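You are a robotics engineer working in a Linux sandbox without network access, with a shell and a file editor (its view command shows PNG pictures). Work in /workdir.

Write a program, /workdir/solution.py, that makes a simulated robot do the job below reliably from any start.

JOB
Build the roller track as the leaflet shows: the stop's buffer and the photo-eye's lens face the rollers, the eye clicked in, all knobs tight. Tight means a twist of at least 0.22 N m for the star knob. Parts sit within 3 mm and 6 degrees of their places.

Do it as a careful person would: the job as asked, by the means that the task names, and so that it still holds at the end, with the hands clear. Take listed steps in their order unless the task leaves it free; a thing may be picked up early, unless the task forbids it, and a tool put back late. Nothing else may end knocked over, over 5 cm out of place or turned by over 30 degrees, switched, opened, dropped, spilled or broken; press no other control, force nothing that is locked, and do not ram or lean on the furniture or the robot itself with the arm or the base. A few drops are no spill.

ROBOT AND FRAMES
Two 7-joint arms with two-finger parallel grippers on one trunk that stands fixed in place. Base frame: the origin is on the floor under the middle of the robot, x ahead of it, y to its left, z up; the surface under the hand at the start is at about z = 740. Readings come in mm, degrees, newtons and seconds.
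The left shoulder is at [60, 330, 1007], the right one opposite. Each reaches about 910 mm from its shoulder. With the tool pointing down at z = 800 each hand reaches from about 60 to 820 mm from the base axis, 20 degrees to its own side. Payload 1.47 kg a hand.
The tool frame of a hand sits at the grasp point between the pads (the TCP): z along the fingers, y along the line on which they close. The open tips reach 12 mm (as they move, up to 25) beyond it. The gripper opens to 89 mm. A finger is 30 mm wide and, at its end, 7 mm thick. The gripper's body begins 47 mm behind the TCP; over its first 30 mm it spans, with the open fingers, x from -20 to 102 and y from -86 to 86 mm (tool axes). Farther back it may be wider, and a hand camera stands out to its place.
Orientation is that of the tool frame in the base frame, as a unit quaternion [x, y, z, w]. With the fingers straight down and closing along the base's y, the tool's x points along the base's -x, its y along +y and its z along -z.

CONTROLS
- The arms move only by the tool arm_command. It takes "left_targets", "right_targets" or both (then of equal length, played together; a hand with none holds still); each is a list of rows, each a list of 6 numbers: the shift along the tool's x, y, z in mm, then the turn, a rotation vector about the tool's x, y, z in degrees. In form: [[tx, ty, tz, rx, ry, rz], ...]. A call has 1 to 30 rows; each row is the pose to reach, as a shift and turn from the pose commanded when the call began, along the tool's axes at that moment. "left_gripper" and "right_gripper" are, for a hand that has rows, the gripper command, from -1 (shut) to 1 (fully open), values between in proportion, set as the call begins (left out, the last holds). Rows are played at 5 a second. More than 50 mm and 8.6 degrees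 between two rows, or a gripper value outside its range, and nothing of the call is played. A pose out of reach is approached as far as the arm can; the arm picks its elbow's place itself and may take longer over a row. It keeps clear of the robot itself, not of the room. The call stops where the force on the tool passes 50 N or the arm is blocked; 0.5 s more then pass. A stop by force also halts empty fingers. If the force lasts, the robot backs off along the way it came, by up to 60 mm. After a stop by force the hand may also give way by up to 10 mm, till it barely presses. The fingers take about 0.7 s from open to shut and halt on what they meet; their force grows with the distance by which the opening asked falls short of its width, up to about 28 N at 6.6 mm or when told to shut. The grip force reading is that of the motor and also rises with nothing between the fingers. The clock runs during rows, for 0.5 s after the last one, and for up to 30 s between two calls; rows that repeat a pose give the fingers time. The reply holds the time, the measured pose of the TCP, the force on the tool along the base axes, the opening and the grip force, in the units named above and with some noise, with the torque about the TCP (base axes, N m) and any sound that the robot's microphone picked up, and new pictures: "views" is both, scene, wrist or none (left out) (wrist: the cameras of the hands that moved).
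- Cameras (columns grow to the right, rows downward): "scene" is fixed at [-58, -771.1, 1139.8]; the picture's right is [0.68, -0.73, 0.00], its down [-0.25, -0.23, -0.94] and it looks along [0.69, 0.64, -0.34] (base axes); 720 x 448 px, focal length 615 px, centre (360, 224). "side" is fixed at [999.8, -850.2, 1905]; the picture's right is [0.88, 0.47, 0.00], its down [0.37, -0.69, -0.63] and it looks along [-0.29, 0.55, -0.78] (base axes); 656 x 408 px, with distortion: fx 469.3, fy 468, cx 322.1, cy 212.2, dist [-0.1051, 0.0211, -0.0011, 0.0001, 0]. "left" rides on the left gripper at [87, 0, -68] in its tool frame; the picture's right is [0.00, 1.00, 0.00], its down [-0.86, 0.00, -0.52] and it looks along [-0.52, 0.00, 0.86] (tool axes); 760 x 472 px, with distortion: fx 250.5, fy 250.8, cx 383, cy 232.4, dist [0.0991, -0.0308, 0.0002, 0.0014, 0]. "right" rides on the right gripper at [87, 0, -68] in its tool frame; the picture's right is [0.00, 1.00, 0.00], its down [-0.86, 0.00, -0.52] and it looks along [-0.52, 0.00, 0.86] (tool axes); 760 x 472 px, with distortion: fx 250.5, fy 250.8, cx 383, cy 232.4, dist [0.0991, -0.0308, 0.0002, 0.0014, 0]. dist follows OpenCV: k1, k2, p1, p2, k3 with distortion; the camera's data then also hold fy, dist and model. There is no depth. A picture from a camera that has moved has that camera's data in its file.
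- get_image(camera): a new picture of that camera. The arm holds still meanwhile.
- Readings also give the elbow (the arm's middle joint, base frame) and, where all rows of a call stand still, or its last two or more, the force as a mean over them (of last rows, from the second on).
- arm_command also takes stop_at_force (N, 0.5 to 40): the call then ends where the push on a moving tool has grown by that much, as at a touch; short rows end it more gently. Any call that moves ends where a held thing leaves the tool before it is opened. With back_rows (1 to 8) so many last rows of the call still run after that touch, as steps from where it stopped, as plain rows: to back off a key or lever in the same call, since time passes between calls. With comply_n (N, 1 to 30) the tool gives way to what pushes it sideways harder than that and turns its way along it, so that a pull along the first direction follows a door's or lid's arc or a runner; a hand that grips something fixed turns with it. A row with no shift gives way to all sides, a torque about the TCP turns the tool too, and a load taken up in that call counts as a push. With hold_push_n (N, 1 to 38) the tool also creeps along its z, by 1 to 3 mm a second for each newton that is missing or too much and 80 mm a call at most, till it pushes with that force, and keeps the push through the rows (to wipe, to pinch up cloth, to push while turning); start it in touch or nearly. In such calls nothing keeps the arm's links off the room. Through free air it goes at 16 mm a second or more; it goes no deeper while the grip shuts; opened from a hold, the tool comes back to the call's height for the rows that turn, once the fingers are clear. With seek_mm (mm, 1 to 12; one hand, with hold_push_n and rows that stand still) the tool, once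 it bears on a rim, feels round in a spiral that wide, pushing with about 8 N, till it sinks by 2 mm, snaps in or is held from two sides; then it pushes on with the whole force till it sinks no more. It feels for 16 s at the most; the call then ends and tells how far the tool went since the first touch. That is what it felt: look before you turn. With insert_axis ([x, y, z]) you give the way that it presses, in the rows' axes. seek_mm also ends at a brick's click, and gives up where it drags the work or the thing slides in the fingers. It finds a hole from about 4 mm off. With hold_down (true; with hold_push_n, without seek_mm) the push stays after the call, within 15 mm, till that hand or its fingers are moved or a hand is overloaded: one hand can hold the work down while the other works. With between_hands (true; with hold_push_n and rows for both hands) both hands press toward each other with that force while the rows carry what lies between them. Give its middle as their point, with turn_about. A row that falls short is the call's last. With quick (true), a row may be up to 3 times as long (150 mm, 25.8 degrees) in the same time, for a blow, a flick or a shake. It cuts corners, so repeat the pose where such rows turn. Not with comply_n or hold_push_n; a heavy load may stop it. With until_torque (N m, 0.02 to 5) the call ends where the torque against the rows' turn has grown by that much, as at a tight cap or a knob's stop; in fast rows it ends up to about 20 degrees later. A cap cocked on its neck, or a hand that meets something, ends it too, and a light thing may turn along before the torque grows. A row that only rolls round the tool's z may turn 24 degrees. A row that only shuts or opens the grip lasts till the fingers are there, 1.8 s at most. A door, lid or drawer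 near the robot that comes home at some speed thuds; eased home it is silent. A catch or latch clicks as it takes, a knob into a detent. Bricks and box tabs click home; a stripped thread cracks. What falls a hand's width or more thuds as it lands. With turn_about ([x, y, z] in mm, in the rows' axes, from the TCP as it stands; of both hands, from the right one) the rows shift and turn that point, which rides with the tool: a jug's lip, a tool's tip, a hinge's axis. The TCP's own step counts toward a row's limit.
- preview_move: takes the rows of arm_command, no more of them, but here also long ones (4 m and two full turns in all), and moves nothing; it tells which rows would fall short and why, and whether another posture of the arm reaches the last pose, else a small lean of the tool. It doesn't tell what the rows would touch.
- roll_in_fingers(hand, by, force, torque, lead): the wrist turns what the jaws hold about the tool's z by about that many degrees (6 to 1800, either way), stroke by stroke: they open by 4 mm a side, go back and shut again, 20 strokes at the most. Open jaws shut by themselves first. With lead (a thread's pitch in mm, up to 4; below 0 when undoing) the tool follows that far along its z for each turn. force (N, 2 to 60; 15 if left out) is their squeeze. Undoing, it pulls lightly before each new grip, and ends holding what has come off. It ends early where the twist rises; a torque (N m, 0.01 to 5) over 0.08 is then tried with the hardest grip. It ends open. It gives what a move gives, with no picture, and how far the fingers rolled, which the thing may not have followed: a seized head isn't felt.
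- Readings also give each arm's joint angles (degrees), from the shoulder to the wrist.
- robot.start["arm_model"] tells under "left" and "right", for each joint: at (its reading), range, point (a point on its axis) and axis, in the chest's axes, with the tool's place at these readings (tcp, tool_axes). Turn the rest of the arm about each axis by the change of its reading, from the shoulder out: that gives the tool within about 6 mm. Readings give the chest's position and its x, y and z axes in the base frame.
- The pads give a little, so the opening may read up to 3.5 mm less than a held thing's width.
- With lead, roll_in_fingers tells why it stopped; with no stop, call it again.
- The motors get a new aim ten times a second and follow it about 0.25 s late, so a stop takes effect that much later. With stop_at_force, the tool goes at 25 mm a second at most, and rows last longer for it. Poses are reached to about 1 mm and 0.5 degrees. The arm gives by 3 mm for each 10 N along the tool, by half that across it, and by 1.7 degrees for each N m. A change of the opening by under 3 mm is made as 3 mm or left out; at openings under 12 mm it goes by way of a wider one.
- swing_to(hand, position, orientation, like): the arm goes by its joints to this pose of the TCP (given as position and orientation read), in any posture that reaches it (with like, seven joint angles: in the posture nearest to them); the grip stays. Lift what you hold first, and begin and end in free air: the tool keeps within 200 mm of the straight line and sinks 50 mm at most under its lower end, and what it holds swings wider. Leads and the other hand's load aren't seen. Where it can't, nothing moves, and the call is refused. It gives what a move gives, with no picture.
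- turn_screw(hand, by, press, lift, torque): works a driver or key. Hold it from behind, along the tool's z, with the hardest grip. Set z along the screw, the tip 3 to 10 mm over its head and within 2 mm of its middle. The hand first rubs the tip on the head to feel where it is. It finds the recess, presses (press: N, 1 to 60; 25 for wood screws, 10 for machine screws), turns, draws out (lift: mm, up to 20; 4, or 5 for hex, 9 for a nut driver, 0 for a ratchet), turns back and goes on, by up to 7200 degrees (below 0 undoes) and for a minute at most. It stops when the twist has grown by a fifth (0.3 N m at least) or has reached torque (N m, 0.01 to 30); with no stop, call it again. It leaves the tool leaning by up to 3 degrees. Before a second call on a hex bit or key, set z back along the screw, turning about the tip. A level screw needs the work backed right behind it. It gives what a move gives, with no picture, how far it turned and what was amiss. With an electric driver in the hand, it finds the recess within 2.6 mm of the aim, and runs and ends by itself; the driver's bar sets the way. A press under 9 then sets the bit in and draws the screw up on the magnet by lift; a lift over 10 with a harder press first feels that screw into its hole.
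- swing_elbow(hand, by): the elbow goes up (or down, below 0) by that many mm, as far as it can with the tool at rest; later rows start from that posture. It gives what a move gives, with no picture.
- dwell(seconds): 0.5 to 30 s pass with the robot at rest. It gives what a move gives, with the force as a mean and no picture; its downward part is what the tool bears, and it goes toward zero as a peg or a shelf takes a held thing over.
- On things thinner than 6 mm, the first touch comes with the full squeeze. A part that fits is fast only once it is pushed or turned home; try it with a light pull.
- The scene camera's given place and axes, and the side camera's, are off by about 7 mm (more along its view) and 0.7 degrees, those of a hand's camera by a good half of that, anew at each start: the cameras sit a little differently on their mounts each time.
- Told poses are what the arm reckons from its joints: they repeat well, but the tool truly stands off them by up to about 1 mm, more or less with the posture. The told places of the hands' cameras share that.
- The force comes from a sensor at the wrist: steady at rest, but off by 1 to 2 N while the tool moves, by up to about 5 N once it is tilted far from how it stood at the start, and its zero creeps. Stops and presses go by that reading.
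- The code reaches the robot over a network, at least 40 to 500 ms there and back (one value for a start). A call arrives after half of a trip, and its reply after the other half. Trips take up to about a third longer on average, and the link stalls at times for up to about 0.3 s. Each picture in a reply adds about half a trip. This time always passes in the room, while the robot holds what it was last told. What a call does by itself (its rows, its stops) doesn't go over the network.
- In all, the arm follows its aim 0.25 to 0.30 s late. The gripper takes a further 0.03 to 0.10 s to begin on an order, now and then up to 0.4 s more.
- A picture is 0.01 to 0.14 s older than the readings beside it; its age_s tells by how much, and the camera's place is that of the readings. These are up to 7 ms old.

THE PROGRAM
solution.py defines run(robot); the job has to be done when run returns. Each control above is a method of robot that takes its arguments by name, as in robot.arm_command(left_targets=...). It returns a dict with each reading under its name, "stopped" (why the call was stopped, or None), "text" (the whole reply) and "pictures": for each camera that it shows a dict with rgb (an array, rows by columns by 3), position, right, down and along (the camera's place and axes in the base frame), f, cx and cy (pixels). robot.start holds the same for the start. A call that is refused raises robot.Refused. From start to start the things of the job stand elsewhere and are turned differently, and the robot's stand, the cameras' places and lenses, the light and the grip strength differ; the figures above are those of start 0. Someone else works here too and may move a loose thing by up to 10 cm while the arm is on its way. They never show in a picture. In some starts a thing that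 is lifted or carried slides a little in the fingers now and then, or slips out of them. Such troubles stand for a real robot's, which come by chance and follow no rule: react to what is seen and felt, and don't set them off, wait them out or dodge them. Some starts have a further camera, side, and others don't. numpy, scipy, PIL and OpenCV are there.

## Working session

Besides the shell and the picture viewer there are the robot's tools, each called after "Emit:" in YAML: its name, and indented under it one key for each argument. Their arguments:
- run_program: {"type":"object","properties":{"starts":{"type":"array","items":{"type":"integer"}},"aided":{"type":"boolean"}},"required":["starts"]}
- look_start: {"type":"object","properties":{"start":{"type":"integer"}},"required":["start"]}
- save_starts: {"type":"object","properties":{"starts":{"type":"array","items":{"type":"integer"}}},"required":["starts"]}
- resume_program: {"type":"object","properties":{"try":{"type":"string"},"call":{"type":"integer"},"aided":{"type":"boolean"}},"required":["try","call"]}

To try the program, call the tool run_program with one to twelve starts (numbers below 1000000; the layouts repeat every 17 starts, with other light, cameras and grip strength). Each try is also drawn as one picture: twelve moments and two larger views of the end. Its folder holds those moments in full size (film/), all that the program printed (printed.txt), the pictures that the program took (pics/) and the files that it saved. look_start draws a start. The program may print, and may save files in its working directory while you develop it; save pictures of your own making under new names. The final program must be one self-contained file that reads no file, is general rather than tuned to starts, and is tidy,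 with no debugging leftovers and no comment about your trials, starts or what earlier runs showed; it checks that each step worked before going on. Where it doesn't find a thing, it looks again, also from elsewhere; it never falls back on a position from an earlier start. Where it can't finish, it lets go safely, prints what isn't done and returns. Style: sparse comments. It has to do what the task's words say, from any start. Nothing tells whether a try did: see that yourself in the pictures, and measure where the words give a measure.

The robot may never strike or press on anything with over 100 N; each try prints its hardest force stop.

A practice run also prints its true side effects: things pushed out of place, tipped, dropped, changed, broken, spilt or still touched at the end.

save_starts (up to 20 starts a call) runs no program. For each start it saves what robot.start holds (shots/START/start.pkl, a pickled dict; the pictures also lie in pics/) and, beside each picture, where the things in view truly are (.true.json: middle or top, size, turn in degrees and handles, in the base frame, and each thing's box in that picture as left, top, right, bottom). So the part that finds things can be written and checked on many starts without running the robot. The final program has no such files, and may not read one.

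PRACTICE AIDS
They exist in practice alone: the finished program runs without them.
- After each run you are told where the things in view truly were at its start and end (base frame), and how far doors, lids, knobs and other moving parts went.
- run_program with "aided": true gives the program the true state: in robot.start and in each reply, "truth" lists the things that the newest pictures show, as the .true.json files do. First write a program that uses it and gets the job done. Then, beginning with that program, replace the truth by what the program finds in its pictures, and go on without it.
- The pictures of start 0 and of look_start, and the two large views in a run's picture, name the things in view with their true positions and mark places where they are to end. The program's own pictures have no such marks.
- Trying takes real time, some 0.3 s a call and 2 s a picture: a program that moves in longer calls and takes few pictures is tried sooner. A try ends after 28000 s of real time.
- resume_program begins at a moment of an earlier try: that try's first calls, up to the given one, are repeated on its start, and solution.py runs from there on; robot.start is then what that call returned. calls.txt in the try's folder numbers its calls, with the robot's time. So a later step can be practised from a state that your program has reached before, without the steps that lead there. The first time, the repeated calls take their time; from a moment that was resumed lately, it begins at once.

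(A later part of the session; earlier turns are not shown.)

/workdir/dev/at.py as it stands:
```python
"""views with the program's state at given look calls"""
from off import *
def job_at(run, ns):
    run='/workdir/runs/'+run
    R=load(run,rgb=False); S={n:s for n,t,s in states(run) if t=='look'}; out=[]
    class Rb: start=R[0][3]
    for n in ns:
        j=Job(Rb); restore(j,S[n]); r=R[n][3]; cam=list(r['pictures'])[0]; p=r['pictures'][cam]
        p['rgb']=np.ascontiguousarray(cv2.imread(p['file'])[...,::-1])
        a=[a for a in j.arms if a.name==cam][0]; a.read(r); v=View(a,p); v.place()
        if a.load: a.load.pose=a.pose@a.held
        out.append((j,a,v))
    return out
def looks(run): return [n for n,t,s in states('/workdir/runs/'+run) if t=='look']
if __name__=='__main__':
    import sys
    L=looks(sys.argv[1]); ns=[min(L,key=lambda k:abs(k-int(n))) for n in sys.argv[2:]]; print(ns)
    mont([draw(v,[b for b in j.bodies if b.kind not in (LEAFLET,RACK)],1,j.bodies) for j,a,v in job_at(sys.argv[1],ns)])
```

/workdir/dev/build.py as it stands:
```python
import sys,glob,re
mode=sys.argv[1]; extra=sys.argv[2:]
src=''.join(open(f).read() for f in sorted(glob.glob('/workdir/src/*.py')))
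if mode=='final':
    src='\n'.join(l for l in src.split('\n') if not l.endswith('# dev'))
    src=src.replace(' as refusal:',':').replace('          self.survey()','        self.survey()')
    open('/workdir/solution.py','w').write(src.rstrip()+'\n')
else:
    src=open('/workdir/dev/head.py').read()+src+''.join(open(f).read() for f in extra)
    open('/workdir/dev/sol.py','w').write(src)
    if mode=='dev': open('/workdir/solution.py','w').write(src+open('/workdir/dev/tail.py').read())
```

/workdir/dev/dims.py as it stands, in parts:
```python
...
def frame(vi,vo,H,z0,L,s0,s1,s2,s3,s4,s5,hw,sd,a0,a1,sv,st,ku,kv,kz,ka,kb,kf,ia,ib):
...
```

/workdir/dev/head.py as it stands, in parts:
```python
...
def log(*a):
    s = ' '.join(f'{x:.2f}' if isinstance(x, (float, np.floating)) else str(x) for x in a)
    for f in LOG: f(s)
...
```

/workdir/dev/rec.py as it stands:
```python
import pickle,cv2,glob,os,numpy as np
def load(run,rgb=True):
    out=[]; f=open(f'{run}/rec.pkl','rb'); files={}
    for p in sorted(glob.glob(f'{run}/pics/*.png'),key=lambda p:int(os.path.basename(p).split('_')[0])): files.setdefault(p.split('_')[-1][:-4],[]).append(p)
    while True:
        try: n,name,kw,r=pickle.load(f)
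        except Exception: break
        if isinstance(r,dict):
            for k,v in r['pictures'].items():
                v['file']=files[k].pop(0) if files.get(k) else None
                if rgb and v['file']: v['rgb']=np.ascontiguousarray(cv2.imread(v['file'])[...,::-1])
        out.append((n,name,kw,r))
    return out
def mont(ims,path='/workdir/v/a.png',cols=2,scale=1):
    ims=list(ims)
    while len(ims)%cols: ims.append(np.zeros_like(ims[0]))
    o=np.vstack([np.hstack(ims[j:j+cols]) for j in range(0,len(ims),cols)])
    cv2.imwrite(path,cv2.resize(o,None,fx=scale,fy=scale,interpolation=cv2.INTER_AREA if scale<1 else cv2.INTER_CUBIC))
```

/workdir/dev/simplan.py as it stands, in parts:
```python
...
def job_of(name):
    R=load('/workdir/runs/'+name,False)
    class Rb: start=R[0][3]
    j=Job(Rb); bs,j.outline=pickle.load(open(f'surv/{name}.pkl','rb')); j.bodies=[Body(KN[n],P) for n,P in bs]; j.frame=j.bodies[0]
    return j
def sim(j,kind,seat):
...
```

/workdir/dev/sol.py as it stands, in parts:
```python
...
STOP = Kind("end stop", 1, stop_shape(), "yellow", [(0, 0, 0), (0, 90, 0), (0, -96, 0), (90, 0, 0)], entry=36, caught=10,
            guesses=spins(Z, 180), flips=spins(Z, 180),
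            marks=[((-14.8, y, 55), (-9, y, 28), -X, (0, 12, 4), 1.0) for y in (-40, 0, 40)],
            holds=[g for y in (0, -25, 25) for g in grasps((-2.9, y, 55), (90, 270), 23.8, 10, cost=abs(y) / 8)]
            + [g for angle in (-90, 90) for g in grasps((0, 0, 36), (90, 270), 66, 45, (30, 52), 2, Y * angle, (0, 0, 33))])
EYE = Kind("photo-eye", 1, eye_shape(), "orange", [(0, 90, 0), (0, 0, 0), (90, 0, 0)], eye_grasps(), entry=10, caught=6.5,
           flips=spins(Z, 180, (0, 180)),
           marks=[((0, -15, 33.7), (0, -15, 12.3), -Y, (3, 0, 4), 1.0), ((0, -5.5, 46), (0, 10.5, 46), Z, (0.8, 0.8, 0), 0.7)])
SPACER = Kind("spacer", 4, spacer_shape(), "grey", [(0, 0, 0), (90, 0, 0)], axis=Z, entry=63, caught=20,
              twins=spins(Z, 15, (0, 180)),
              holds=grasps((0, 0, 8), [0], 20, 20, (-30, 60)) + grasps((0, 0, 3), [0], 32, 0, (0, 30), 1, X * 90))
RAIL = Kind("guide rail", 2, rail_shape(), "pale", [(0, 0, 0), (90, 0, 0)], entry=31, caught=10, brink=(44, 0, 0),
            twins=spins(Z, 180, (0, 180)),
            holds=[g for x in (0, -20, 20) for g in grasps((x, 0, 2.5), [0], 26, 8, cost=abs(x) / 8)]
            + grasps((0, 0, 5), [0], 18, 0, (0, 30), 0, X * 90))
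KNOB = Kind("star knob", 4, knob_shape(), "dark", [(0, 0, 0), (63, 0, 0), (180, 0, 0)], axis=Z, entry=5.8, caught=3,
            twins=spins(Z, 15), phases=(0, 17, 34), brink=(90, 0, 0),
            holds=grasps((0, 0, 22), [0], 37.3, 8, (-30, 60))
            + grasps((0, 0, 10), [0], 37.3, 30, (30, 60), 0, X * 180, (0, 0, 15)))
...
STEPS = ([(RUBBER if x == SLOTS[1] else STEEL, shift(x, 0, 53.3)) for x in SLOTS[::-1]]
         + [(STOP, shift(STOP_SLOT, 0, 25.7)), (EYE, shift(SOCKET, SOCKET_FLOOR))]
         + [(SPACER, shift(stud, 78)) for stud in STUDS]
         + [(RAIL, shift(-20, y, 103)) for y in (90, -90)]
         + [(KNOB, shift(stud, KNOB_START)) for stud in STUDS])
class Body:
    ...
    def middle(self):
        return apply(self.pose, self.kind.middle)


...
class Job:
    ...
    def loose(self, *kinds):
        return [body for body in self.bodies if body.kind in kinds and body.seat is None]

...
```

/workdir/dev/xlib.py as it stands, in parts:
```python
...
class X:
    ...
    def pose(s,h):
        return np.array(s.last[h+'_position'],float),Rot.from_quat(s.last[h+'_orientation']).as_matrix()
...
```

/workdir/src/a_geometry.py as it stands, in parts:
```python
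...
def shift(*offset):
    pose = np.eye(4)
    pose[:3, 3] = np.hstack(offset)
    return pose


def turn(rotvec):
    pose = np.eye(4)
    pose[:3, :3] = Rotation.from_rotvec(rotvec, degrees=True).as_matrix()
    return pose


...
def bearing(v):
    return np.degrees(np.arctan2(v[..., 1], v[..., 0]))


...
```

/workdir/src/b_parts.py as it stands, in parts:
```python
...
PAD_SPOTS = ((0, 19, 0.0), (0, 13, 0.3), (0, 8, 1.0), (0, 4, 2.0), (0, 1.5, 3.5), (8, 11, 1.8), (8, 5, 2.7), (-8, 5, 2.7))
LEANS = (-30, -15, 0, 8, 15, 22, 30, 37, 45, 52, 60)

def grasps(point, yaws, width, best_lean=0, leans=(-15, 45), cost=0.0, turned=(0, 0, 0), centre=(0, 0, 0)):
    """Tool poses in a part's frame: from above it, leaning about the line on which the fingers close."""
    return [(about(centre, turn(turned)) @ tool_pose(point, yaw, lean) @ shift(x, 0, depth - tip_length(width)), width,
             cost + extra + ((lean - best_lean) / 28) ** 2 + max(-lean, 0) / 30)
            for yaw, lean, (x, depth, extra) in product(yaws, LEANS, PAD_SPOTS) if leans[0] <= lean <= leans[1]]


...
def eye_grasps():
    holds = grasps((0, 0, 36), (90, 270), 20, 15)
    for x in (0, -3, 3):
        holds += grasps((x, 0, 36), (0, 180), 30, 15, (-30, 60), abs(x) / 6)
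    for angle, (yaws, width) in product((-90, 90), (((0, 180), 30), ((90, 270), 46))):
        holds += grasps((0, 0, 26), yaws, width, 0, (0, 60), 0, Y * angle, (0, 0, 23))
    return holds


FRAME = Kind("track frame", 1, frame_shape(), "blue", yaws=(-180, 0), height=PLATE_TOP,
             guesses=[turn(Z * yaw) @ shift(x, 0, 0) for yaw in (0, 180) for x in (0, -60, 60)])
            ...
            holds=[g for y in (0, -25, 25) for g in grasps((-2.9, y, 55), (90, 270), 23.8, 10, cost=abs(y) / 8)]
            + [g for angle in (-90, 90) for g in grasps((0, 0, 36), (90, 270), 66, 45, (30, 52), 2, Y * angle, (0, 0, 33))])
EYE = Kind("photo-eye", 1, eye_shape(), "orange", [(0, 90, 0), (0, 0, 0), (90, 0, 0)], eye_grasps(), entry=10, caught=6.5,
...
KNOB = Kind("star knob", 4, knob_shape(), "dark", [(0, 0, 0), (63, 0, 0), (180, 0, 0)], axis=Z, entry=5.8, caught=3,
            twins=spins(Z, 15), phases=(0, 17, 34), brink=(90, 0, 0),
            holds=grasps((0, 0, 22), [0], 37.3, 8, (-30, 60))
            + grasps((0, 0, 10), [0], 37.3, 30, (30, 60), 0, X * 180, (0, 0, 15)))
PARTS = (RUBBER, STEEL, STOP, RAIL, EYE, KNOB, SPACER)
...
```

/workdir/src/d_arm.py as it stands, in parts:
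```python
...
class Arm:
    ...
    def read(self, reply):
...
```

```bash
cd /workdir/dev && cat > simrest.py <<'EOF'
from simplan import *
rng=np.random.default_rng(1)
for name in sys.argv[1:]:
    for kind,ri in ((STOP,1),(STOP,2),(RAIL,1),(KNOB,1),(KNOB,2),(SPACER,1),(EYE,1),(EYE,2)):
        j=job_of(name); t0=time.time()
        for i,(k,s) in enumerate(STEPS):
            if k is kind: break
            if j.loose(k): b=j.loose(k)[0]; b.seat=s; b.pose=j.frame.pose@s
        b=j.loose(kind)[0]
        for o in j.loose(kind)[1:]: j.bodies.remove(o)
        yaw=bearing(b.pose[:,1 if kind is STOP else 0])-90*(kind is STOP) if kind.length.any() else rng.uniform(0,360)
        b.pose=shift(b.middle()[:2],0)@turn(Z*yaw)@kind.rests[ri]
        print(name[-2:],ri,sim(j,kind,s),round(time.time()-t0),flush=True)
EOF
(python3 simrest.py 012_start88 012_start75 012_start73 > /tmp/s1.txt 2>&1 &  python3 simrest.py 012_start82 012_start83 010_start68 > /tmp/s2.txt 2>&1; wait); cat /tmp/s1.txt /tmp/s2.txt
```

```text
88 1  | end  NOPLAN 1
88 2  | end  NOPLAN 2
88 1  | guid tip r9/0>46@460,-390,z0.7 r17/45>45 2
88 1  | star r4/26>37 0
88 2  | star tip NOPLAN 6
88 1  | spac r22/30>60@535,75,z1.0 l5/15>15 1
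88 1  | phot r4/15>15 0
88 2  | phot NOPLAN 21
75 1  | end  NOPLAN 3
75 2  | end  l31/31>60@463,27,z0.0 l14/60>30@418,-120,z1.0 r2/8>8 3
75 1  | guid tip r10/0>46@760,-495,z0.7 r3/15>15 6
75 1  | star r3/26>37 0
75 2  | star tip NOPLAN 4
75 1  | spac r23/30>60@415,150,z1.0 l3/0>0 1
75 1  | phot r2/22>22 0
75 2  | phot NOPLAN 22
73 1  | end  NOPLAN 3
73 2  | end  NOPLAN 3
73 1  | guid tip r9/0>46@415,-360,z0.7 r5/22>22 5
73 1  | star r5/26>37 0
73 2  | star tip NOPLAN 7
73 1  | spac r31/0>0@430,-390,z-0.0 r22/30>60@415,180,z1.0 r5/30>30 2
73 1  | phot r1/0>0 0
73 2  | phot NOPLAN 26
82 1  | end  r50/30>30@652,-420,z0.0 r27/30>60@457,-183,z0.0 l13/60>30@463,60,z1.0 r1/8>8 4
82 2  | end  l35/31>60@457,-132,z0.0 r12/45>45@457,150,z1.0 l1/8>8 5
82 1  | guid tip r11/0>46@775,-420,z-0.7 r11/8>8@580,-150,z1.0 l2/8>8 6
82 1  | star r3/11>52 0
82 2  | star tip NOPLAN 4
82 1  | spac NOPLAN 2
82 1  | phot r21/52>52@460,150,z1.0 r7/22>22 5
82 2  | phot NOPLAN 18
83 1  | end  NOPLAN 2
83 2  | end  r29/31>60@409,-305,z0.0 r11/60>30@412,165,z1.0 l1/0>0 3
83 1  | guid tip r10/0>46@775,-165,z-0.7 r11/15>15@535,-150,z1.0 l1/0>0 6
83 1  | star r4/18>45 0
83 2  | star tip NOPLAN 10
83 1  | spac r25/30>60@415,210,z1.0 l5/8>8 1
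83 1  | phot r2/15>15 0
83 2  | phot NOPLAN 21
68 1  | end  r29/37>53@360,-336,z0.0 r12/60>30@352,165,z1.0 l2/0>0 4
68 2  | end  r28/31>60@349,-290,z0.0 r13/60>30@352,165,z1.0 l2/0>0 7
68 1  | guid tip r9/0>46@370,-315,z-0.7 r3/15>15 3
68 1  | star l13/30>45 1
68 2  | star tip NOPLAN 5
68 1  | spac l25/30>60@355,-150,z1.0 l4/15>15 2
68 1  | phot r1/0>0 0
68 2  | phot NOPLAN 10
```

```bash
cd /workdir && cat > dev/ed.py <<'EOF'
def edit(p, pairs):
    p='/workdir/src/'+p; s=open(p).read()
    for a,b in pairs:
        assert s.count(a)==1,(p,a,s.count(a))
        s=s.replace(a,b)
    open(p,'w').write(s)
EOF
cd dev && python3 - <<'EOF'
from ed import edit
edit('b_parts.py',[
("turned=(0, 0, 0), centre=(0, 0, 0)):","turned=(0, 0, 0), centre=(0, 0, 0),\n           spots=PAD_SPOTS):"),
("in product(yaws, LEANS, PAD_SPOTS) if","in product(yaws, LEANS, spots) if"),
("grasps((0, 0, 10), [0], 37.3, 30, (30, 60), 0, X * 180, (0, 0, 15)))","grasps((0, 0, 5), [270], 21, 52, (52, 60), 0, X * 90, (0, 0, 5), PAD_SPOTS[3:5]))"),
("brink=(90, 0, 0)","brink=(95, 0, 0)"),
("66, 45, (30, 52), 2,","66, 20, (0, 52), 2,"),
("""    return holds


FRAME""","""    for angle in (-90, 90):
        holds += grasps((0, 0, 30), (90, 270), 20, 0, (0, 60), 0, X * angle, (0, 0, 25))
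    return holds


FRAME"""),
])
EOF
python3 build.py lib; sed -i 's/((STOP,1),(STOP,2),(RAIL,1),(KNOB,1),(KNOB,2),(SPACER,1),(EYE,1),(EYE,2))/((STOP,1),(STOP,2),(KNOB,2),(EYE,2))/' simrest.py; (python3 simrest.py 012_start88 012_start75 012_start73 > /tmp/s1.txt 2>&1 &  python3 simrest.py 012_start82 012_start83 010_start68 > /tmp/s2.txt 2>&1; wait); cat /tmp/s1.txt /tmp/s2.txt
```

```text
88 1  | end  NOPLAN 2
88 2  | end  NOPLAN 3
88 2  | star tip r5/30>55@491,136,z-0.1 l5/18>45 3
88 2  | phot r20/45>45@475,-540,z1.0 r4/15>15 2
75 1  | end  NOPLAN 2
75 2  | end  l31/31>60@463,27,z0.0 l14/60>30@418,-120,z1.0 r2/8>8 3
75 2  | star tip r6/38>47@416,136,z-0.1 l6/35>30 2
75 2  | phot r24/45>45@415,45,z1.0 r1/0>0 2
73 1  | end  NOPLAN 4
73 2  | end  r48/10>10@760,-462,z-0.1 r25/31>60@409,-305,z0.0 r11/53>37 6
73 2  | star tip r5/38>47@571,-265,z-0.1 r4/33>30 3
73 2  | phot r24/0>0@617,-518,z0.0 r16/52>38@415,-330,z1.0 r0/8>8 5
82 1  | end  r49/22>22@708,-458,z0.0 r26/30>60@457,-183,z0.0 l13/60>30@463,60,z1.0 r1/8>8 7
82 2  | end  l35/31>60@457,-132,z0.0 r12/45>45@457,150,z1.0 l1/8>8 3
82 2  | star tip r4/38>47@446,119,z-0.1 r4/11>52 3
82 2  | phot r23/60>30@535,-300,z1.0 r7/22>22 22
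83 1  | end  r46/8>8@775,-453,z0.0 r25/30>60@405,-351,z0.0 r11/60>30@412,165,z1.0 l1/0>0 4
83 2  | end  r29/31>60@409,-305,z0.0 r11/60>30@412,165,z1.0 l1/0>0 1
83 2  | star tip r4/38>47@416,91,z-0.1 l6/35>30 1
83 2  | phot r20/45>45@415,45,z1.0 r2/15>15 1
68 1  | end  r29/37>53@360,-336,z0.0 r12/60>30@352,165,z1.0 l2/0>0 1
68 2  | end  r27/31>60@349,-290,z0.0 r13/60>30@352,165,z1.0 l2/0>0 1
68 2  | star tip r6/38>47@356,119,z-0.1 r3/33>30 1
68 2  | phot r23/0>0@434,-350,z0.0 r16/52>38@370,-315,z1.0 r0/0>0 1
```

```bash
cd /workdir && python3 dev/build.py dev && python3 -c "import ast;ast.parse(open('solution.py').read())"
```

```text
(no output)
```

Emit:
run_program:
  starts: [103,106,108,109,110,111,113,114]

```text
start 103: the program ran to its end; ended at 1233 s after 540 calls; force stops 0; side effects: none; picture: runs/013_start103/film.png
truly, at the start (base frame, mm): track frame middle [564.0, 63.0, 802.0], turned -87.0 degrees; steel roller middle [550.0, 411.0, 770.0], turned -11.0 degrees; rubber roller middle [748.0, 419.0, 762.0], turned -68.0 degrees; steel roller middle [432.0, 434.0, 770.0], turned -11.0 degrees; steel roller middle [609.0, 400.0, 770.0], turned -11.0 degrees; steel roller middle [491.0, 422.0, 770.0], turned -11.0 degrees; end stop middle [385.0, 101.0, 773.0], turned 9.0 degrees; guide rail middle [500.0, -165.0, 749.0], turned 3.0 degrees; spacer middle [684.0, -316.0, 756.0], turned 62.0 degrees; spacer middle [696.0, -200.0, 756.0], turned -4.0 degrees; guide rail middle [519.0, -251.0, 749.0], turned 13.0 degrees; spacer middle [343.0, -243.0, 756.0], turned 59.0 degrees; spacer middle [428.0, -408.0, 756.0], turned 118.0 degrees; photo-eye middle [422.0, -336.0, 750.0], turned 7.0 degrees; star knob middle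 [426.0, -468.0, 755.0], turned 91.0 degrees; star knob middle [624.0, -359.0, 755.0], turned 81.0 degrees
truly, at the end (base frame, mm): track frame middle [564.0, 63.0, 802.0], turned -87.0 degrees; steel roller middle [534.0, 201.0, 793.0], turned -87.0 degrees; rubber roller middle [535.0, 141.0, 793.0], turned -87.0 degrees; steel roller middle [546.0, -38.0, 793.0], turned -87.0 degrees; steel roller middle [543.0, 22.0, 793.0], turned 93.0 degrees; steel roller middle [541.0, 82.0, 793.0], turned -87.0 degrees; end stop middle [547.0, -87.0, 799.0], turned -87.0 degrees; guide rail middle [629.0, 87.0, 843.0], turned 93.0 degrees; spacer middle [634.0, -4.0, 818.0], turned 74.0 degrees; spacer middle [625.0, 177.0, 818.0], turned 29.0 degrees; guide rail middle [450.0, 78.0, 843.0], turned 93.0 degrees; spacer middle [445.0, 168.0, 818.0], turned 47.0 degrees; spacer middle [454.0, -13.0, 818.0], turned 152.0 degrees; photo-eye middle [674.0, -50.0, 813.0], turned -87.0 degrees; star knob middle [445.0, 167.0, 867.0], turned 128.0 degrees; star knob middle [633.0, -4.0, 867.0], turned 87.0 degrees

start 106: the program ran to its end; ended at 1335 s after 634 calls; force stops 0; side effects: none; picture: runs/013_start106/film.png
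truly, at the start (base frame, mm): track frame middle [634.0, 137.0, 802.0], turned -95.0 degrees; steel roller middle [563.0, 492.0, 770.0], turned -1.0 degrees; rubber roller middle [683.0, 489.0, 770.0], turned -1.0 degrees; steel roller middle [443.0, 494.0, 770.0], turned -1.0 degrees; steel roller middle [386.0, 507.0, 759.0], turned 175.0 degrees; steel roller middle [503.0, 493.0, 770.0], turned -1.0 degrees; end stop middle [431.0, 164.0, 773.0], turned -11.0 degrees; guide rail middle [570.0, -99.0, 749.0], turned 3.0 degrees; spacer middle [412.0, -26.0, 756.0], turned -72.0 degrees; spacer middle [560.0, -375.0, 756.0], turned -170.0 degrees; guide rail middle [524.0, -190.0, 749.0], turned -7.0 degrees; spacer middle [759.0, -77.0, 756.0], turned 59.0 degrees; spacer middle [551.0, -332.0, 756.0], turned -134.0 degrees; photo-eye middle [719.0, -160.0, 750.0], turned -132.0 degrees; star knob middle [625.0, -277.0, 755.0], turned -4.0 degrees; star knob middle [442.0, -315.0, 755.0], turned 66.0 degrees
truly, at the end (base frame, mm): track frame middle [634.0, 137.0, 802.0], turned -95.0 degrees; steel roller middle [612.0, 159.0, 793.0], turned -95.0 degrees; rubber roller middle [616.0, 219.0, 793.0], turned -95.0 degrees; steel roller middle [604.0, 40.0, 793.0], turned -95.0 degrees; steel roller middle [622.0, 279.0, 793.0], turned 86.0 degrees; steel roller middle [608.0, 99.0, 793.0], turned -94.0 degrees; end stop middle [599.0, -10.0, 799.0], turned -94.0 degrees; guide rail middle [523.0, 166.0, 843.0], turned 85.0 degrees; spacer middle [709.0, 242.0, 818.0], turned -31.0 degrees; spacer middle [530.0, 256.0, 818.0], turned -1.0 degrees; guide rail middle [702.0, 151.0, 843.0], turned -95.0 degrees; spacer middle [695.0, 63.0, 818.0], turned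 69.0 degrees; spacer middle [516.0, 77.0, 818.0], turned -123.0 degrees; photo-eye middle [729.0, 11.0, 813.0], turned -95.0 degrees; star knob middle [529.0, 256.0, 867.0], turned 43.0 degrees; star knob middle [515.0, 76.0, 867.0], turned 79.0 degrees
4 the steel roller cannot be gripped
9 the fingers missed the spacer

start 108: the program ran to its end; ended at 1155 s after 560 calls; force stops 0; side effects: none; picture: runs/013_start108/film.png
truly, at the start (base frame, mm): track frame middle [621.0, 12.0, 802.0], turned -94.0 degrees; steel roller middle [591.0, 338.0, 770.0], turned -15.0 degrees; rubber roller middle [706.0, 306.0, 770.0], turned -15.0 degrees; steel roller middle [475.0, 370.0, 770.0], turned -15.0 degrees; steel roller middle [648.0, 322.0, 770.0], turned -15.0 degrees; steel roller middle [533.0, 354.0, 770.0], turned -15.0 degrees; end stop middle [409.0, -71.0, 773.0], turned -4.0 degrees; guide rail middle [566.0, -246.0, 749.0], turned 5.0 degrees; spacer middle [743.0, -400.0, 756.0], turned -146.0 degrees; spacer middle [659.0, -195.0, 756.0], turned -175.0 degrees; guide rail middle [567.0, -321.0, 749.0], turned -6.0 degrees; spacer middle [439.0, -437.0, 756.0], turned -178.0 degrees; spacer middle [397.0, -275.0, 756.0], turned -75.0 degrees; photo-eye middle [847.0, -272.0, 750.0], turned -74.0 degrees; star knob middle [691.0, -486.0, 755.0], turned -139.0 degrees; star knob middle [558.0, -414.0, 755.0], turned 133.0 degrees
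truly, at the end (base frame, mm): track frame middle [621.0, 12.0, 802.0], turned -93.0 degrees; steel roller middle [600.0, 34.0, 793.0], turned -93.0 degrees; rubber roller middle [602.0, 93.0, 793.0], turned -93.0 degrees; steel roller middle [593.0, -86.0, 793.0], turned -93.0 degrees; steel roller middle [606.0, 153.0, 793.0], turned -93.0 degrees; steel roller middle [596.0, -26.0, 793.0], turned -93.0 degrees; end stop middle [589.0, -135.0, 799.0], turned -93.0 degrees; guide rail middle [688.0, 29.0, 843.0], turned 87.0 degrees; spacer middle [694.0, 118.0, 818.0], turned -104.0 degrees; spacer middle [515.0, 129.0, 818.0], turned 152.0 degrees; guide rail middle [509.0, 39.0, 843.0], turned 86.0 degrees; spacer middle [683.0, -62.0, 818.0], turned -167.0 degrees; spacer middle [504.0, -51.0, 818.0], turned -92.0 degrees; photo-eye middle [718.0, -112.0, 813.0], turned 87.0 degrees; star knob middle [683.0, -62.0, 867.0], turned -125.0 degrees; star knob middle [514.0, 129.0, 867.0], turned 166.0 degrees
9 the fingers missed the spacer

start 109: the program ran to its end; ended at 1228 s after 526 calls; force stops 0; side effects: none; picture: runs/013_start109/film.png
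truly, at the start (base frame, mm): track frame middle [625.0, -21.0, 802.0], turned -88.0 degrees; steel roller middle [561.0, 337.0, 770.0], turned 5.0 degrees; rubber roller middle [681.0, 347.0, 770.0], turned 5.0 degrees; steel roller middle [442.0, 327.0, 770.0], turned 5.0 degrees; steel roller middle [772.0, 344.0, 759.0], turned -5.0 degrees; steel roller middle [502.0, 332.0, 770.0], turned 5.0 degrees; end stop middle [434.0, 74.0, 773.0], turned 11.0 degrees; guide rail middle [557.0, -257.0, 749.0], turned 0.0 degrees; spacer middle [408.0, -397.0, 756.0], turned -73.0 degrees; spacer middle [558.0, -396.0, 756.0], turned 45.0 degrees; guide rail middle [570.0, -299.0, 749.0], turned 0.0 degrees; spacer middle [590.0, -558.0, 756.0], turned -54.0 degrees; spacer middle [759.0, -295.0, 756.0], turned -127.0 degrees; photo-eye middle [835.0, -204.0, 750.0], turned -68.0 degrees; star knob middle [466.0, -390.0, 755.0], turned 115.0 degrees; star knob middle [458.0, -461.0, 755.0], turned -143.0 degrees
truly, at the end (base frame, mm): track frame middle [625.0, -22.0, 802.0], turned -88.0 degrees; steel roller middle [603.0, -62.0, 793.0], turned 92.0 degrees; rubber roller middle [598.0, 57.0, 793.0], turned 92.0 degrees; steel roller middle [601.0, -2.0, 793.0], turned 92.0 degrees; steel roller middle [604.0, -122.0, 793.0], turned -88.0 degrees; steel roller middle [597.0, 118.0, 793.0], turned 92.0 degrees; end stop middle [606.0, -172.0, 799.0], turned -88.0 degrees; guide rail middle [691.0, 1.0, 843.0], turned 92.0 degrees; spacer middle [694.0, -90.0, 818.0], turned -63.0 degrees; spacer middle [514.0, -95.0, 818.0], turned 152.0 degrees; guide rail middle [511.0, -5.0, 843.0], turned 92.0 degrees; spacer middle [508.0, 85.0, 818.0], turned 8.0 degrees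; spacer middle [688.0, 91.0, 818.0], turned -108.0 degrees; photo-eye middle [733.0, -136.0, 813.0], turned -88.0 degrees; star knob middle [513.0, -95.0, 867.0], turned 140.0 degrees; star knob middle [508.0, 84.0, 867.0], turned -104.0 degrees

start 110: the program ran to its end; ended at 1230 s after 559 calls; force stops 0; side effects: none; picture: runs/013_start110/film.png
truly, at the start (base frame, mm): track frame middle [582.0, -11.0, 802.0], turned -89.0 degrees; steel roller middle [513.0, 328.0, 770.0], turned -7.0 degrees; rubber roller middle [720.0, 304.0, 762.0], turned -100.0 degrees; steel roller middle [394.0, 343.0, 770.0], turned -7.0 degrees; steel roller middle [573.0, 321.0, 770.0], turned -7.0 degrees; steel roller middle [454.0, 336.0, 770.0], turned -7.0 degrees; end stop middle [396.0, 15.0, 773.0], turned 165.0 degrees; guide rail middle [565.0, -236.0, 749.0], turned -4.0 degrees; spacer middle [369.0, -113.0, 756.0], turned -101.0 degrees; spacer middle [559.0, -429.0, 756.0], turned 131.0 degrees; guide rail middle [609.0, -348.0, 749.0], turned -175.0 degrees; spacer middle [407.0, -551.0, 756.0], turned -129.0 degrees; spacer middle [646.0, -427.0, 756.0], turned 150.0 degrees; photo-eye middle [502.0, -483.0, 750.0], turned 7.0 degrees; star knob middle [599.0, -519.0, 755.0], turned -41.0 degrees; star knob middle [431.0, -322.0, 755.0], turned 140.0 degrees
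truly, at the end (base frame, mm): track frame middle [582.0, -11.0, 802.0], turned -89.0 degrees; steel roller middle [558.0, 8.0, 793.0], turned -89.0 degrees; rubber roller middle [558.0, 68.0, 793.0], turned -89.0 degrees; steel roller middle [559.0, -51.0, 793.0], turned -89.0 degrees; steel roller middle [561.0, -112.0, 793.0], turned -89.0 degrees; steel roller middle [557.0, 128.0, 793.0], turned -89.0 degrees; end stop middle [559.0, -161.0, 799.0], turned -89.0 degrees; guide rail middle [648.0, 9.0, 843.0], turned 91.0 degrees; spacer middle [647.0, 99.0, 818.0], turned -41.0 degrees; spacer middle [468.0, 97.0, 818.0], turned 117.0 degrees; guide rail middle [469.0, 7.0, 843.0], turned -89.0 degrees; spacer middle [649.0, -81.0, 818.0], turned -100.0 degrees; spacer middle [469.0, -83.0, 818.0], turned 166.0 degrees; photo-eye middle [688.0, -128.0, 813.0], turned -89.0 degrees; star knob middle [467.0, 97.0, 867.0], turned -5.0 degrees; star knob middle [649.0, -80.0, 867.0], turned 132.0 degrees
5 the end stop slipped out

start 111: the program ran to its end; ended at 506 s after 206 calls; force stops 0; side effects: none; picture: runs/013_start111/film.png
truly, at the start (base frame, mm): track frame middle [524.0, 120.0, 802.0], turned -89.0 degrees; steel roller middle [471.0, 473.0, 770.0], turned 1.0 degrees; rubber roller middle [668.0, 516.0, 759.0], turned 160.0 degrees; steel roller middle [351.0, 472.0, 770.0], turned 1.0 degrees; steel roller middle [531.0, 474.0, 770.0], turned 1.0 degrees; steel roller middle [411.0, 473.0, 770.0], turned 1.0 degrees; end stop middle [330.0, 198.0, 773.0], turned 15.0 degrees; guide rail middle [453.0, -127.0, 749.0], turned 8.0 degrees; spacer middle [383.0, -271.0, 756.0], turned -165.0 degrees; spacer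 middle [547.0, -403.0, 756.0], turned -113.0 degrees; guide rail middle [462.0, -210.0, 749.0], turned -9.0 degrees; spacer middle [732.0, -406.0, 756.0], turned -148.0 degrees; spacer middle [327.0, -322.0, 756.0], turned 19.0 degrees; photo-eye middle [576.0, -285.0, 750.0], turned -8.0 degrees; star knob middle [404.0, -332.0, 755.0], turned -158.0 degrees; star knob middle [472.0, -316.0, 755.0], turned 101.0 degrees
truly, at the end (base frame, mm): track frame middle [529.0, 80.0, 802.0], turned -81.0 degrees; steel roller middle [512.0, 37.0, 793.0], turned -81.0 degrees; rubber roller middle [668.0, 516.0, 759.0], turned 160.0 degrees; steel roller middle [499.0, 115.0, 806.0], turned 93.0 degrees; steel roller middle [521.0, -23.0, 793.0], turned -81.0 degrees; steel roller middle [502.0, 248.0, 772.0], turned -115.0 degrees; end stop middle [656.0, -150.0, 773.0], turned -75.0 degrees; guide rail middle [453.0, -127.0, 749.0], turned 8.0 degrees; spacer middle [383.0, -271.0, 756.0], turned -165.0 degrees; spacer middle [547.0, -403.0, 756.0], turned -113.0 degrees; guide rail middle [462.0, -210.0, 749.0], turned -9.0 degrees; spacer middle [732.0, -406.0, 756.0], turned -148.0 degrees; spacer middle [327.0, -322.0, 756.0], turned 19.0 degrees; photo-eye middle [576.0, -285.0, 750.0], turned -8.0 degrees; star knob middle [404.0, -332.0, 755.0], turned -158.0 degrees; star knob middle [472.0, -316.0, 755.0], turned 101.0 degrees
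2 the frame was not where it had been
2 the steel roller was not where it had been
2 the frame was not where it had been
2 the steel roller was not where it had been
2 the fingers met something
2 the fingers met something
2 the fingers met something
2 the fingers met something
2 the steel roller was not where it had been
2 the steel roller cannot be gripped
Stopped, as the steel roller cannot be gripped. Not done: steel roller, rubber roller, steel roller, end stop, photo-eye, spacer, spacer, spacer, spacer, guide rail, guide rail, star knob, star knob, star knob, star knob

start 113: the program ran to its end; ended at 1262 s after 551 calls; force stops 0; side effects: none; picture: runs/013_start113/film.png
truly, at the start (base frame, mm): track frame middle [609.0, 79.0, 802.0], turned -91.0 degrees; steel roller middle [555.0, 385.0, 770.0], turned 4.0 degrees; rubber roller middle [806.0, 440.0, 759.0], turned 165.0 degrees; steel roller middle [436.0, 377.0, 770.0], turned 4.0 degrees; steel roller middle [615.0, 389.0, 770.0], turned 4.0 degrees; steel roller middle [496.0, 381.0, 770.0], turned 4.0 degrees; end stop middle [453.0, 120.0, 773.0], turned 179.0 degrees; guide rail middle [534.0, -166.0, 749.0], turned 176.0 degrees; spacer middle [634.0, -412.0, 756.0], turned -161.0 degrees; spacer middle [456.0, -371.0, 756.0], turned -98.0 degrees; guide rail middle [570.0, -249.0, 749.0], turned 0.0 degrees; spacer middle [843.0, -233.0, 756.0], turned 141.0 degrees; spacer middle [411.0, -300.0, 756.0], turned -102.0 degrees; photo-eye middle [720.0, -145.0, 750.0], turned 86.0 degrees; star knob middle [731.0, -427.0, 755.0], turned -1.0 degrees; star knob middle [572.0, -325.0, 755.0], turned 80.0 degrees
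truly, at the end (base frame, mm): track frame middle [609.0, 78.0, 802.0], turned -91.0 degrees; steel roller middle [589.0, 218.0, 793.0], turned -91.0 degrees; rubber roller middle [586.0, 158.0, 793.0], turned -91.0 degrees; steel roller middle [584.0, -21.0, 793.0], turned -91.0 degrees; steel roller middle [586.0, 99.0, 793.0], turned -91.0 degrees; steel roller middle [585.0, 39.0, 793.0], turned -91.0 degrees; end stop middle [583.0, -70.0, 799.0], turned -91.0 degrees; guide rail middle [676.0, 98.0, 843.0], turned 89.0 degrees; spacer middle [675.0, 7.0, 818.0], turned -93.0 degrees; spacer middle [499.0, 191.0, 818.0], turned -26.0 degrees; guide rail middle [497.0, 101.0, 843.0], turned 89.0 degrees; spacer middle [678.0, 188.0, 818.0], turned -163.0 degrees; spacer middle [494.0, 11.0, 818.0], turned -59.0 degrees; photo-eye middle [711.0, -42.0, 813.0], turned -91.0 degrees; star knob middle [678.0, 187.0, 867.0], turned 33.0 degrees; star knob middle [498.0, 191.0, 867.0], turned 100.0 degrees
0 the steel roller slipped out

start 114: the program ran to its end; ended at 1111 s after 558 calls; force stops 0; side effects: none; picture: runs/013_start114/film.png
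truly, at the start (base frame, mm): track frame middle [538.0, 120.0, 802.0], turned -85.0 degrees; steel roller middle [599.0, 437.0, 770.0], turned 5.0 degrees; rubber roller middle [795.0, 512.0, 759.0], turned 173.0 degrees; steel roller middle [479.0, 425.0, 770.0], turned 5.0 degrees; steel roller middle [658.0, 442.0, 770.0], turned 5.0 degrees; steel roller middle [539.0, 431.0, 770.0], turned 5.0 degrees; end stop middle [350.0, 83.0, 773.0], turned 5.0 degrees; guide rail middle [466.0, -109.0, 749.0], turned 5.0 degrees; spacer middle [352.0, -49.0, 756.0], turned 113.0 degrees; spacer middle [300.0, -184.0, 756.0], turned -37.0 degrees; guide rail middle [474.0, -187.0, 749.0], turned -3.0 degrees; spacer middle [298.0, -21.0, 756.0], turned -133.0 degrees; spacer middle [655.0, -110.0, 756.0], turned -123.0 degrees; photo-eye middle [555.0, -429.0, 750.0], turned -12.0 degrees; star knob middle [368.0, -406.0, 755.0], turned 73.0 degrees; star knob middle [444.0, -342.0, 755.0], turned 46.0 degrees
truly, at the end (base frame, mm): track frame middle [538.0, 120.0, 802.0], turned -85.0 degrees; steel roller middle [514.0, 138.0, 793.0], turned -85.0 degrees; rubber roller middle [508.0, 198.0, 793.0], turned -85.0 degrees; steel roller middle [523.0, 19.0, 793.0], turned -85.0 degrees; steel roller middle [518.0, 78.0, 793.0], turned 95.0 degrees; steel roller middle [504.0, 257.0, 793.0], turned -85.0 degrees; end stop middle [527.0, -30.0, 799.0], turned -85.0 degrees; guide rail middle [424.0, 132.0, 843.0], turned 95.0 degrees; spacer middle [431.0, 41.0, 818.0], turned 89.0 degrees; spacer middle [417.0, 221.0, 818.0], turned 11.0 degrees; guide rail middle [604.0, 144.0, 843.0], turned -85.0 degrees; spacer middle [596.0, 235.0, 818.0], turned -84.0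 degrees; spacer middle [611.0, 55.0, 818.0], turned -132.0 degrees; star knob middle [610.0, 56.0, 867.0], turned 86.0 degrees; star knob middle [416.0, 221.0, 867.0], turned 90.0 degrees; star knob middle [596.0, 235.0, 867.0], turned 174.0 degrees
3 the fingers met something
```

```bash
cd /workdir && cat > dev/lg <<'EOF'
#!/bin/bash
# lg RUN FROM TO
awk -v a=${2:-0} -v b=${3:-99999} '{n=substr($1,2)+0; if(n>=a&&n<=b) print}' /workdir/runs/$1/log.txt | grep -v "${4:-   ? \|have\|route\|  stop .*changed by\|frame 0.[6-9]\|elbow\|above\|calibrated}" | sed 's/  */ /g; s/array//g' | cut -c1-170
EOF
chmod +x dev/lg; dev/lg 013_start111 30 125
```

```text
[33 74] support end stop [ 0. -4.87] [-0. 0. 0.]
[33 74] support photo-eye [ 1.91 -0.2 -0.24 -2.56] [ -0. 180. -0.]
[33 74] move steel roller [100. 0. 53.3] left cost 9.06 from [530.9 474.3 770.74] to [501.37 19.68 793.3 ] lean 8.00
[36 105] seen steel roller 0.79 [-0.26 -0.28 0. ] [-0. -0. 0.22]
[39 111] gripped 38.00 [ 0.1 -0.37 0.3 ] [ 0.09 -0.2 0.34]
[42 119] load 0.79 [-0.06 0.38 0.53] [ 0.04 1.28 -0.29]
[44 122] load 0.85 [ 0.03 -0.09 0.14] [ 0.03 0.37 -0.24]
[46 128] lowered (0, 0, 0) left 1.19 of 24 [0.5 0.19 1.19] [-0.3 -0.4 -1. ] [ 0. -0.02 0.05]
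[49 131] verify steel roller 0.86 [ 0.17 -0.24 0.61] [ 0.05 -0. -0.2 ]
[49 131] move steel roller [40. 0. 53.3] left cost 9.68 from [470.9 473.72 771.49] to [500.4 79.78 793.3 ] lean 12.78
[51 136] seen steel roller 0.74 [-0.11 -0.51 -0.04] [ 0.01 0. -0.02]
[54 142] gripped 38.00 [-0.16 0.24 0.38] [ 1.67 0.46 -0.07]
[57 151] load 0.69 [-1.21 0.19 -0.13] [ 0.02 1.32 -0.15]
[59 154] load 0.72 [-0.04 0. -0.28] [-0.02 0.34 0.18]
[61 159] lowered (0, 0, 0) left 1.13 of 24 [0.97 0.24 1.13] [ 0.1 -1. -1.6] [ 0.04 0.15 -0.09]
[64 163] verify steel roller 0.75 [0.42 0.42 0.73] [0.05 0. 0.15]
[64 163] move steel roller [-20. 0. 53.3] left cost 9.74 from [350.58 472.27 771.4 ] to [498.83 139.65 793.3 ] lean 10.00
[66 169] seen steel roller 0.73 [-0.93 -1.13 -0.03] [ 0. 0. -0.52]
[69 175] gripped 37.70 [-0.29 0.4 -0.18] [0.18 0.21 0.28]
[72 182] load 0.57 [-7.18 -0.63 -5.13] [ 0.03 -13.65 -0.43]
[72 182] frame 0.18 [0.52 1.79 0. ] [ 0. -0. 0.08]
[75 190] frame again 0.50 [ 0. -0. 0.] [ 0. 0. -0.]
[75 190] SETBACK the frame was not where it had been
[85 210] inspected end stop [329.1 198.24 773.04] [-0.18 0. 0.01]
[85 210] search steel roller [(([493.39, 132.52, 778.74]), ([ 5., 4., 84.]))]
[85 210] move steel roller [-20. 0. 53.3] left cost 13.31 from [493.39 132.52 778.74] to [498.83 139.65 793.3 ] lean 17.96
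[88 219] rival steel roller 0.37 0.60 [ 6.08 0.44 -7.67]
[88 219] seen steel roller 0.60 [12.77 0.91 -9. ] [-0.38 -5.95 3.2 ]
[88 219] SETBACK the steel roller was not where it had been
[90 223] move steel roller [-20. 0. 53.3] left cost 11.44 from [410.56 474.54 770.49] to [498.83 139.65 793.3 ] lean 12.78
[92 228] seen steel roller 0.79 [-1.23 -2.25 -0.01] [ 0. -0. -0.33]
[95 234] gripped 37.20 [ 0.51 0.13 -0.56] [0. 0.16 0.68]
[98 242] load 0.79 [-0.54 0.29 0.32] [ 0.04 0.53 -0.25]
[98 242] frame 0.14 [-0.15 -0.14 -0.01] [ 0. 0. -0.33]
[101 250] frame again 0.50 [ 0. -0. 0.] [ 0. 0. -0.]
[101 250] SETBACK the frame was not where it had been
[111 270] inspected end stop [329.17 198.25 773.04] [0.07 0.01 0. ]
[111 270] inspected steel roller [495.37 131.66 770.15] [-13.21 -1.83 -0. ]
[111 270] search steel roller []
[118 288] search steel roller [(([510.28, -46.2 , 759.08]), ([ -0., -0., 100.]))]
[118 288] move steel roller [-20. 0. 53.3] left cost 13.11 from [510.28 -46.2 759.08] to [498.83 139.65 793.3 ] lean 10.00
[120 295] rival steel roller 0.21 0.52 [-5.79 28.95 11.66]
[120 295] seen steel roller 0.52 [-5.76 28.95 11.66] [-0.02 0.1 -0.07]
[120 295] SETBACK the steel roller was not where it had been
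[122 299] move steel roller [-20. 0. 53.3] left cost 14.80 from [495.37 131.66 770.15] to [498.83 139.65 793.3 ] lean 12.78
[124 302] seen steel roller 0.63 [1.58 1.9 0.01] [-0. 0. 0.61]
```

View /workdir/runs/013_start111/film.png

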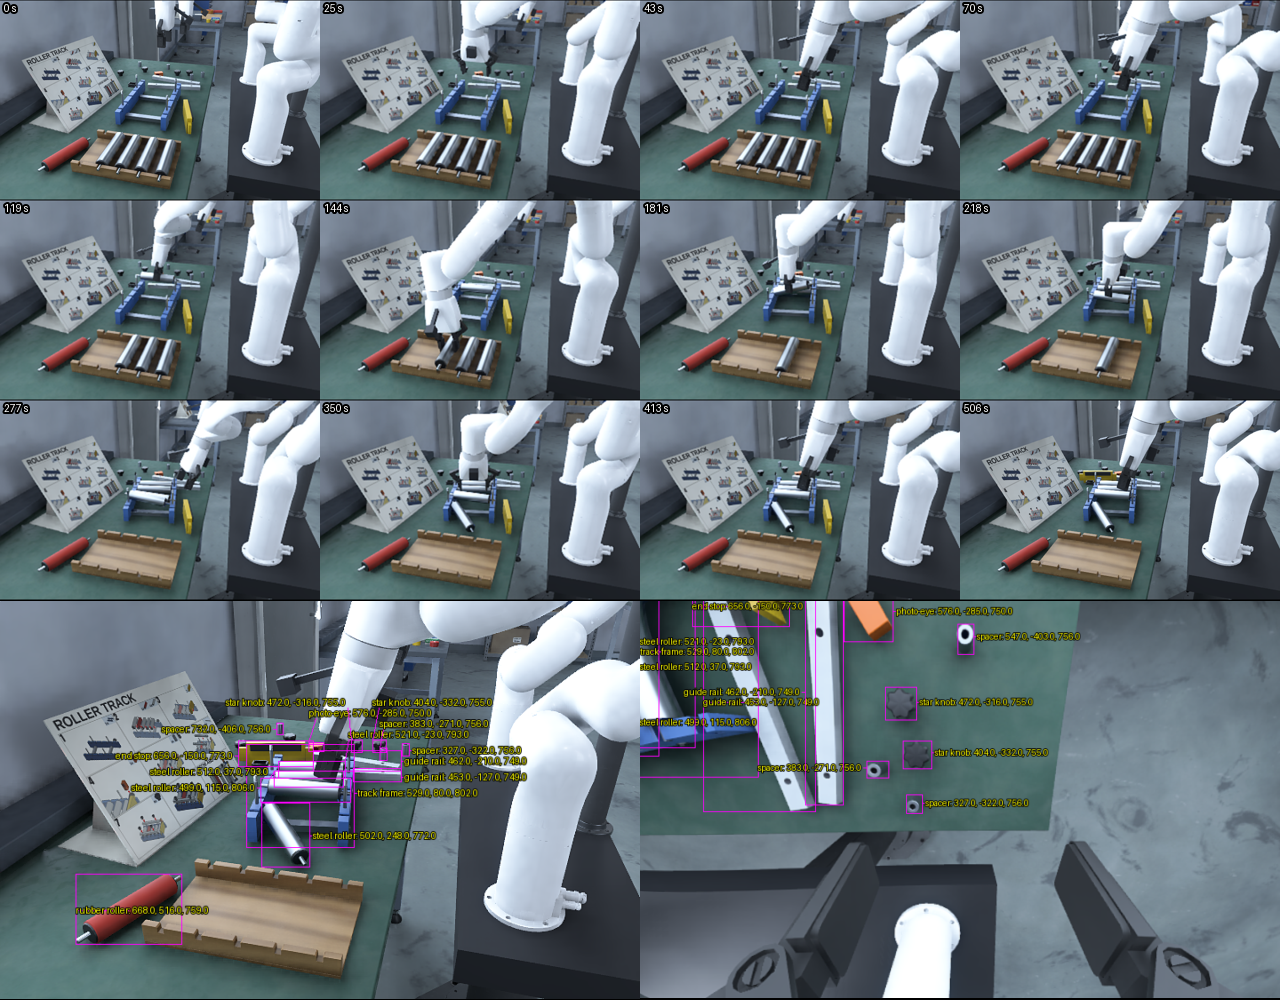

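```bash
cd /workdir/dev && python3 at.py 013_start111 63 66 72 73 74 75; grep -n 'route' ../runs/013_start111/log.txt | sed -n 16,26p | cut -c1-150; python3 - <<'EOF'
from rec import *
R=load('/workdir/runs/013_start111',False)
for n,name,kw,r in R[64:76]:
    print(n,name,len(kw.get('left_targets',[])),r['time'],r['left_position'],r['left_force'],r['left_gripper_width'],r['stopped'],[l for l in r['text'].split('\n') if 'heard' in l])
EOF
```

```text
[64, 66, 72, 72, 72, 72]
84:[33 74]   route right [ 370. -400. 1000.] inward 0 height 800 gap 93.75 13
85:[34 100]   route left [533.86 472.24 847.4 ] inward 0 height 800 gap 37.56 15
88:[40 113]   route left [499.27  19.65 866.21] inward 0 height 925 gap 5.05 23
167:[49 131]   route left [473.88 471.68 848.16] inward 0 height 800 gap 7.77 14
170:[55 144]   route left [498.25  82.68 865.96] inward 0 height 925 gap 14.71 24
315:[64 163]   route left [347.62 472.13 848.21] inward 0 height 925 gap 20.17 21
318:[70 176]   route left [498.78 142.62 866.11] inward 0 height 850 gap 6.87 17
388:[72 182]   route left [439.18 179.66 990.  ] inward 0 height 800 gap 9.68 8
389:[73 185]   route left [439.18 179.66 990.  ] inward 0 height 800 gap 108.34 7
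390:[74 188]   route left [439.18 179.66 990.  ] inward 0 height 800 gap 97.99 7
394:[79 196]   route left [401.22 265.11 895.  ] inward 0 height 800 gap 1.50 19
64 arm_command 1 162.6 [498.8, 90.4, 856.0] [0.2, 0.2, -0.2] 49.9 None []
65 arm_command 22 168.1 [346.5, 472.0, 848.1] [0.1, -0.3, -0.3] 88.9 None []
66 arm_command 1 169.1 [346.6, 472.0, 848.3] [0.1, -0.1, 0.0] 88.9 None []
67 arm_command 3 170.7 [345.8, 471.6, 827.8] [-0.1, -0.2, 0.0] 44.7 None []
68 arm_command 9 173.2 [346.0, 471.3, 787.6] [0.0, 0.1, 0.2] 44.7 None []
69 arm_command 3 174.8 [346.4, 471.4, 788.0] [0.1, 0.4, 0.4] 37.7 None []
70 arm_command 4 176.4 [346.7, 470.8, 802.8] [0.1, 0.1, -2.0] 37.7 None []
71 arm_command 18 181.0 [499.1, 141.9, 865.5] [0.0, 0.2, -2.4] 37.2 None []
72 arm_command 1 182.0 [499.3, 142.4, 865.7] [0.1, 0.1, -2.2] 37.2 None []
73 arm_command 9 185.2 [439.2, 179.1, 989.7] [0.0, -0.1, -0.2] 88.4 None []
74 arm_command 8 187.6 [439.4, 179.7, 989.5] [-0.3, 0.0, 0.3] 88.4 None []
75 arm_command 8 190.0 [438.7, 179.8, 990.2] [0.1, 0.2, 0.1] 88.4 None []
```

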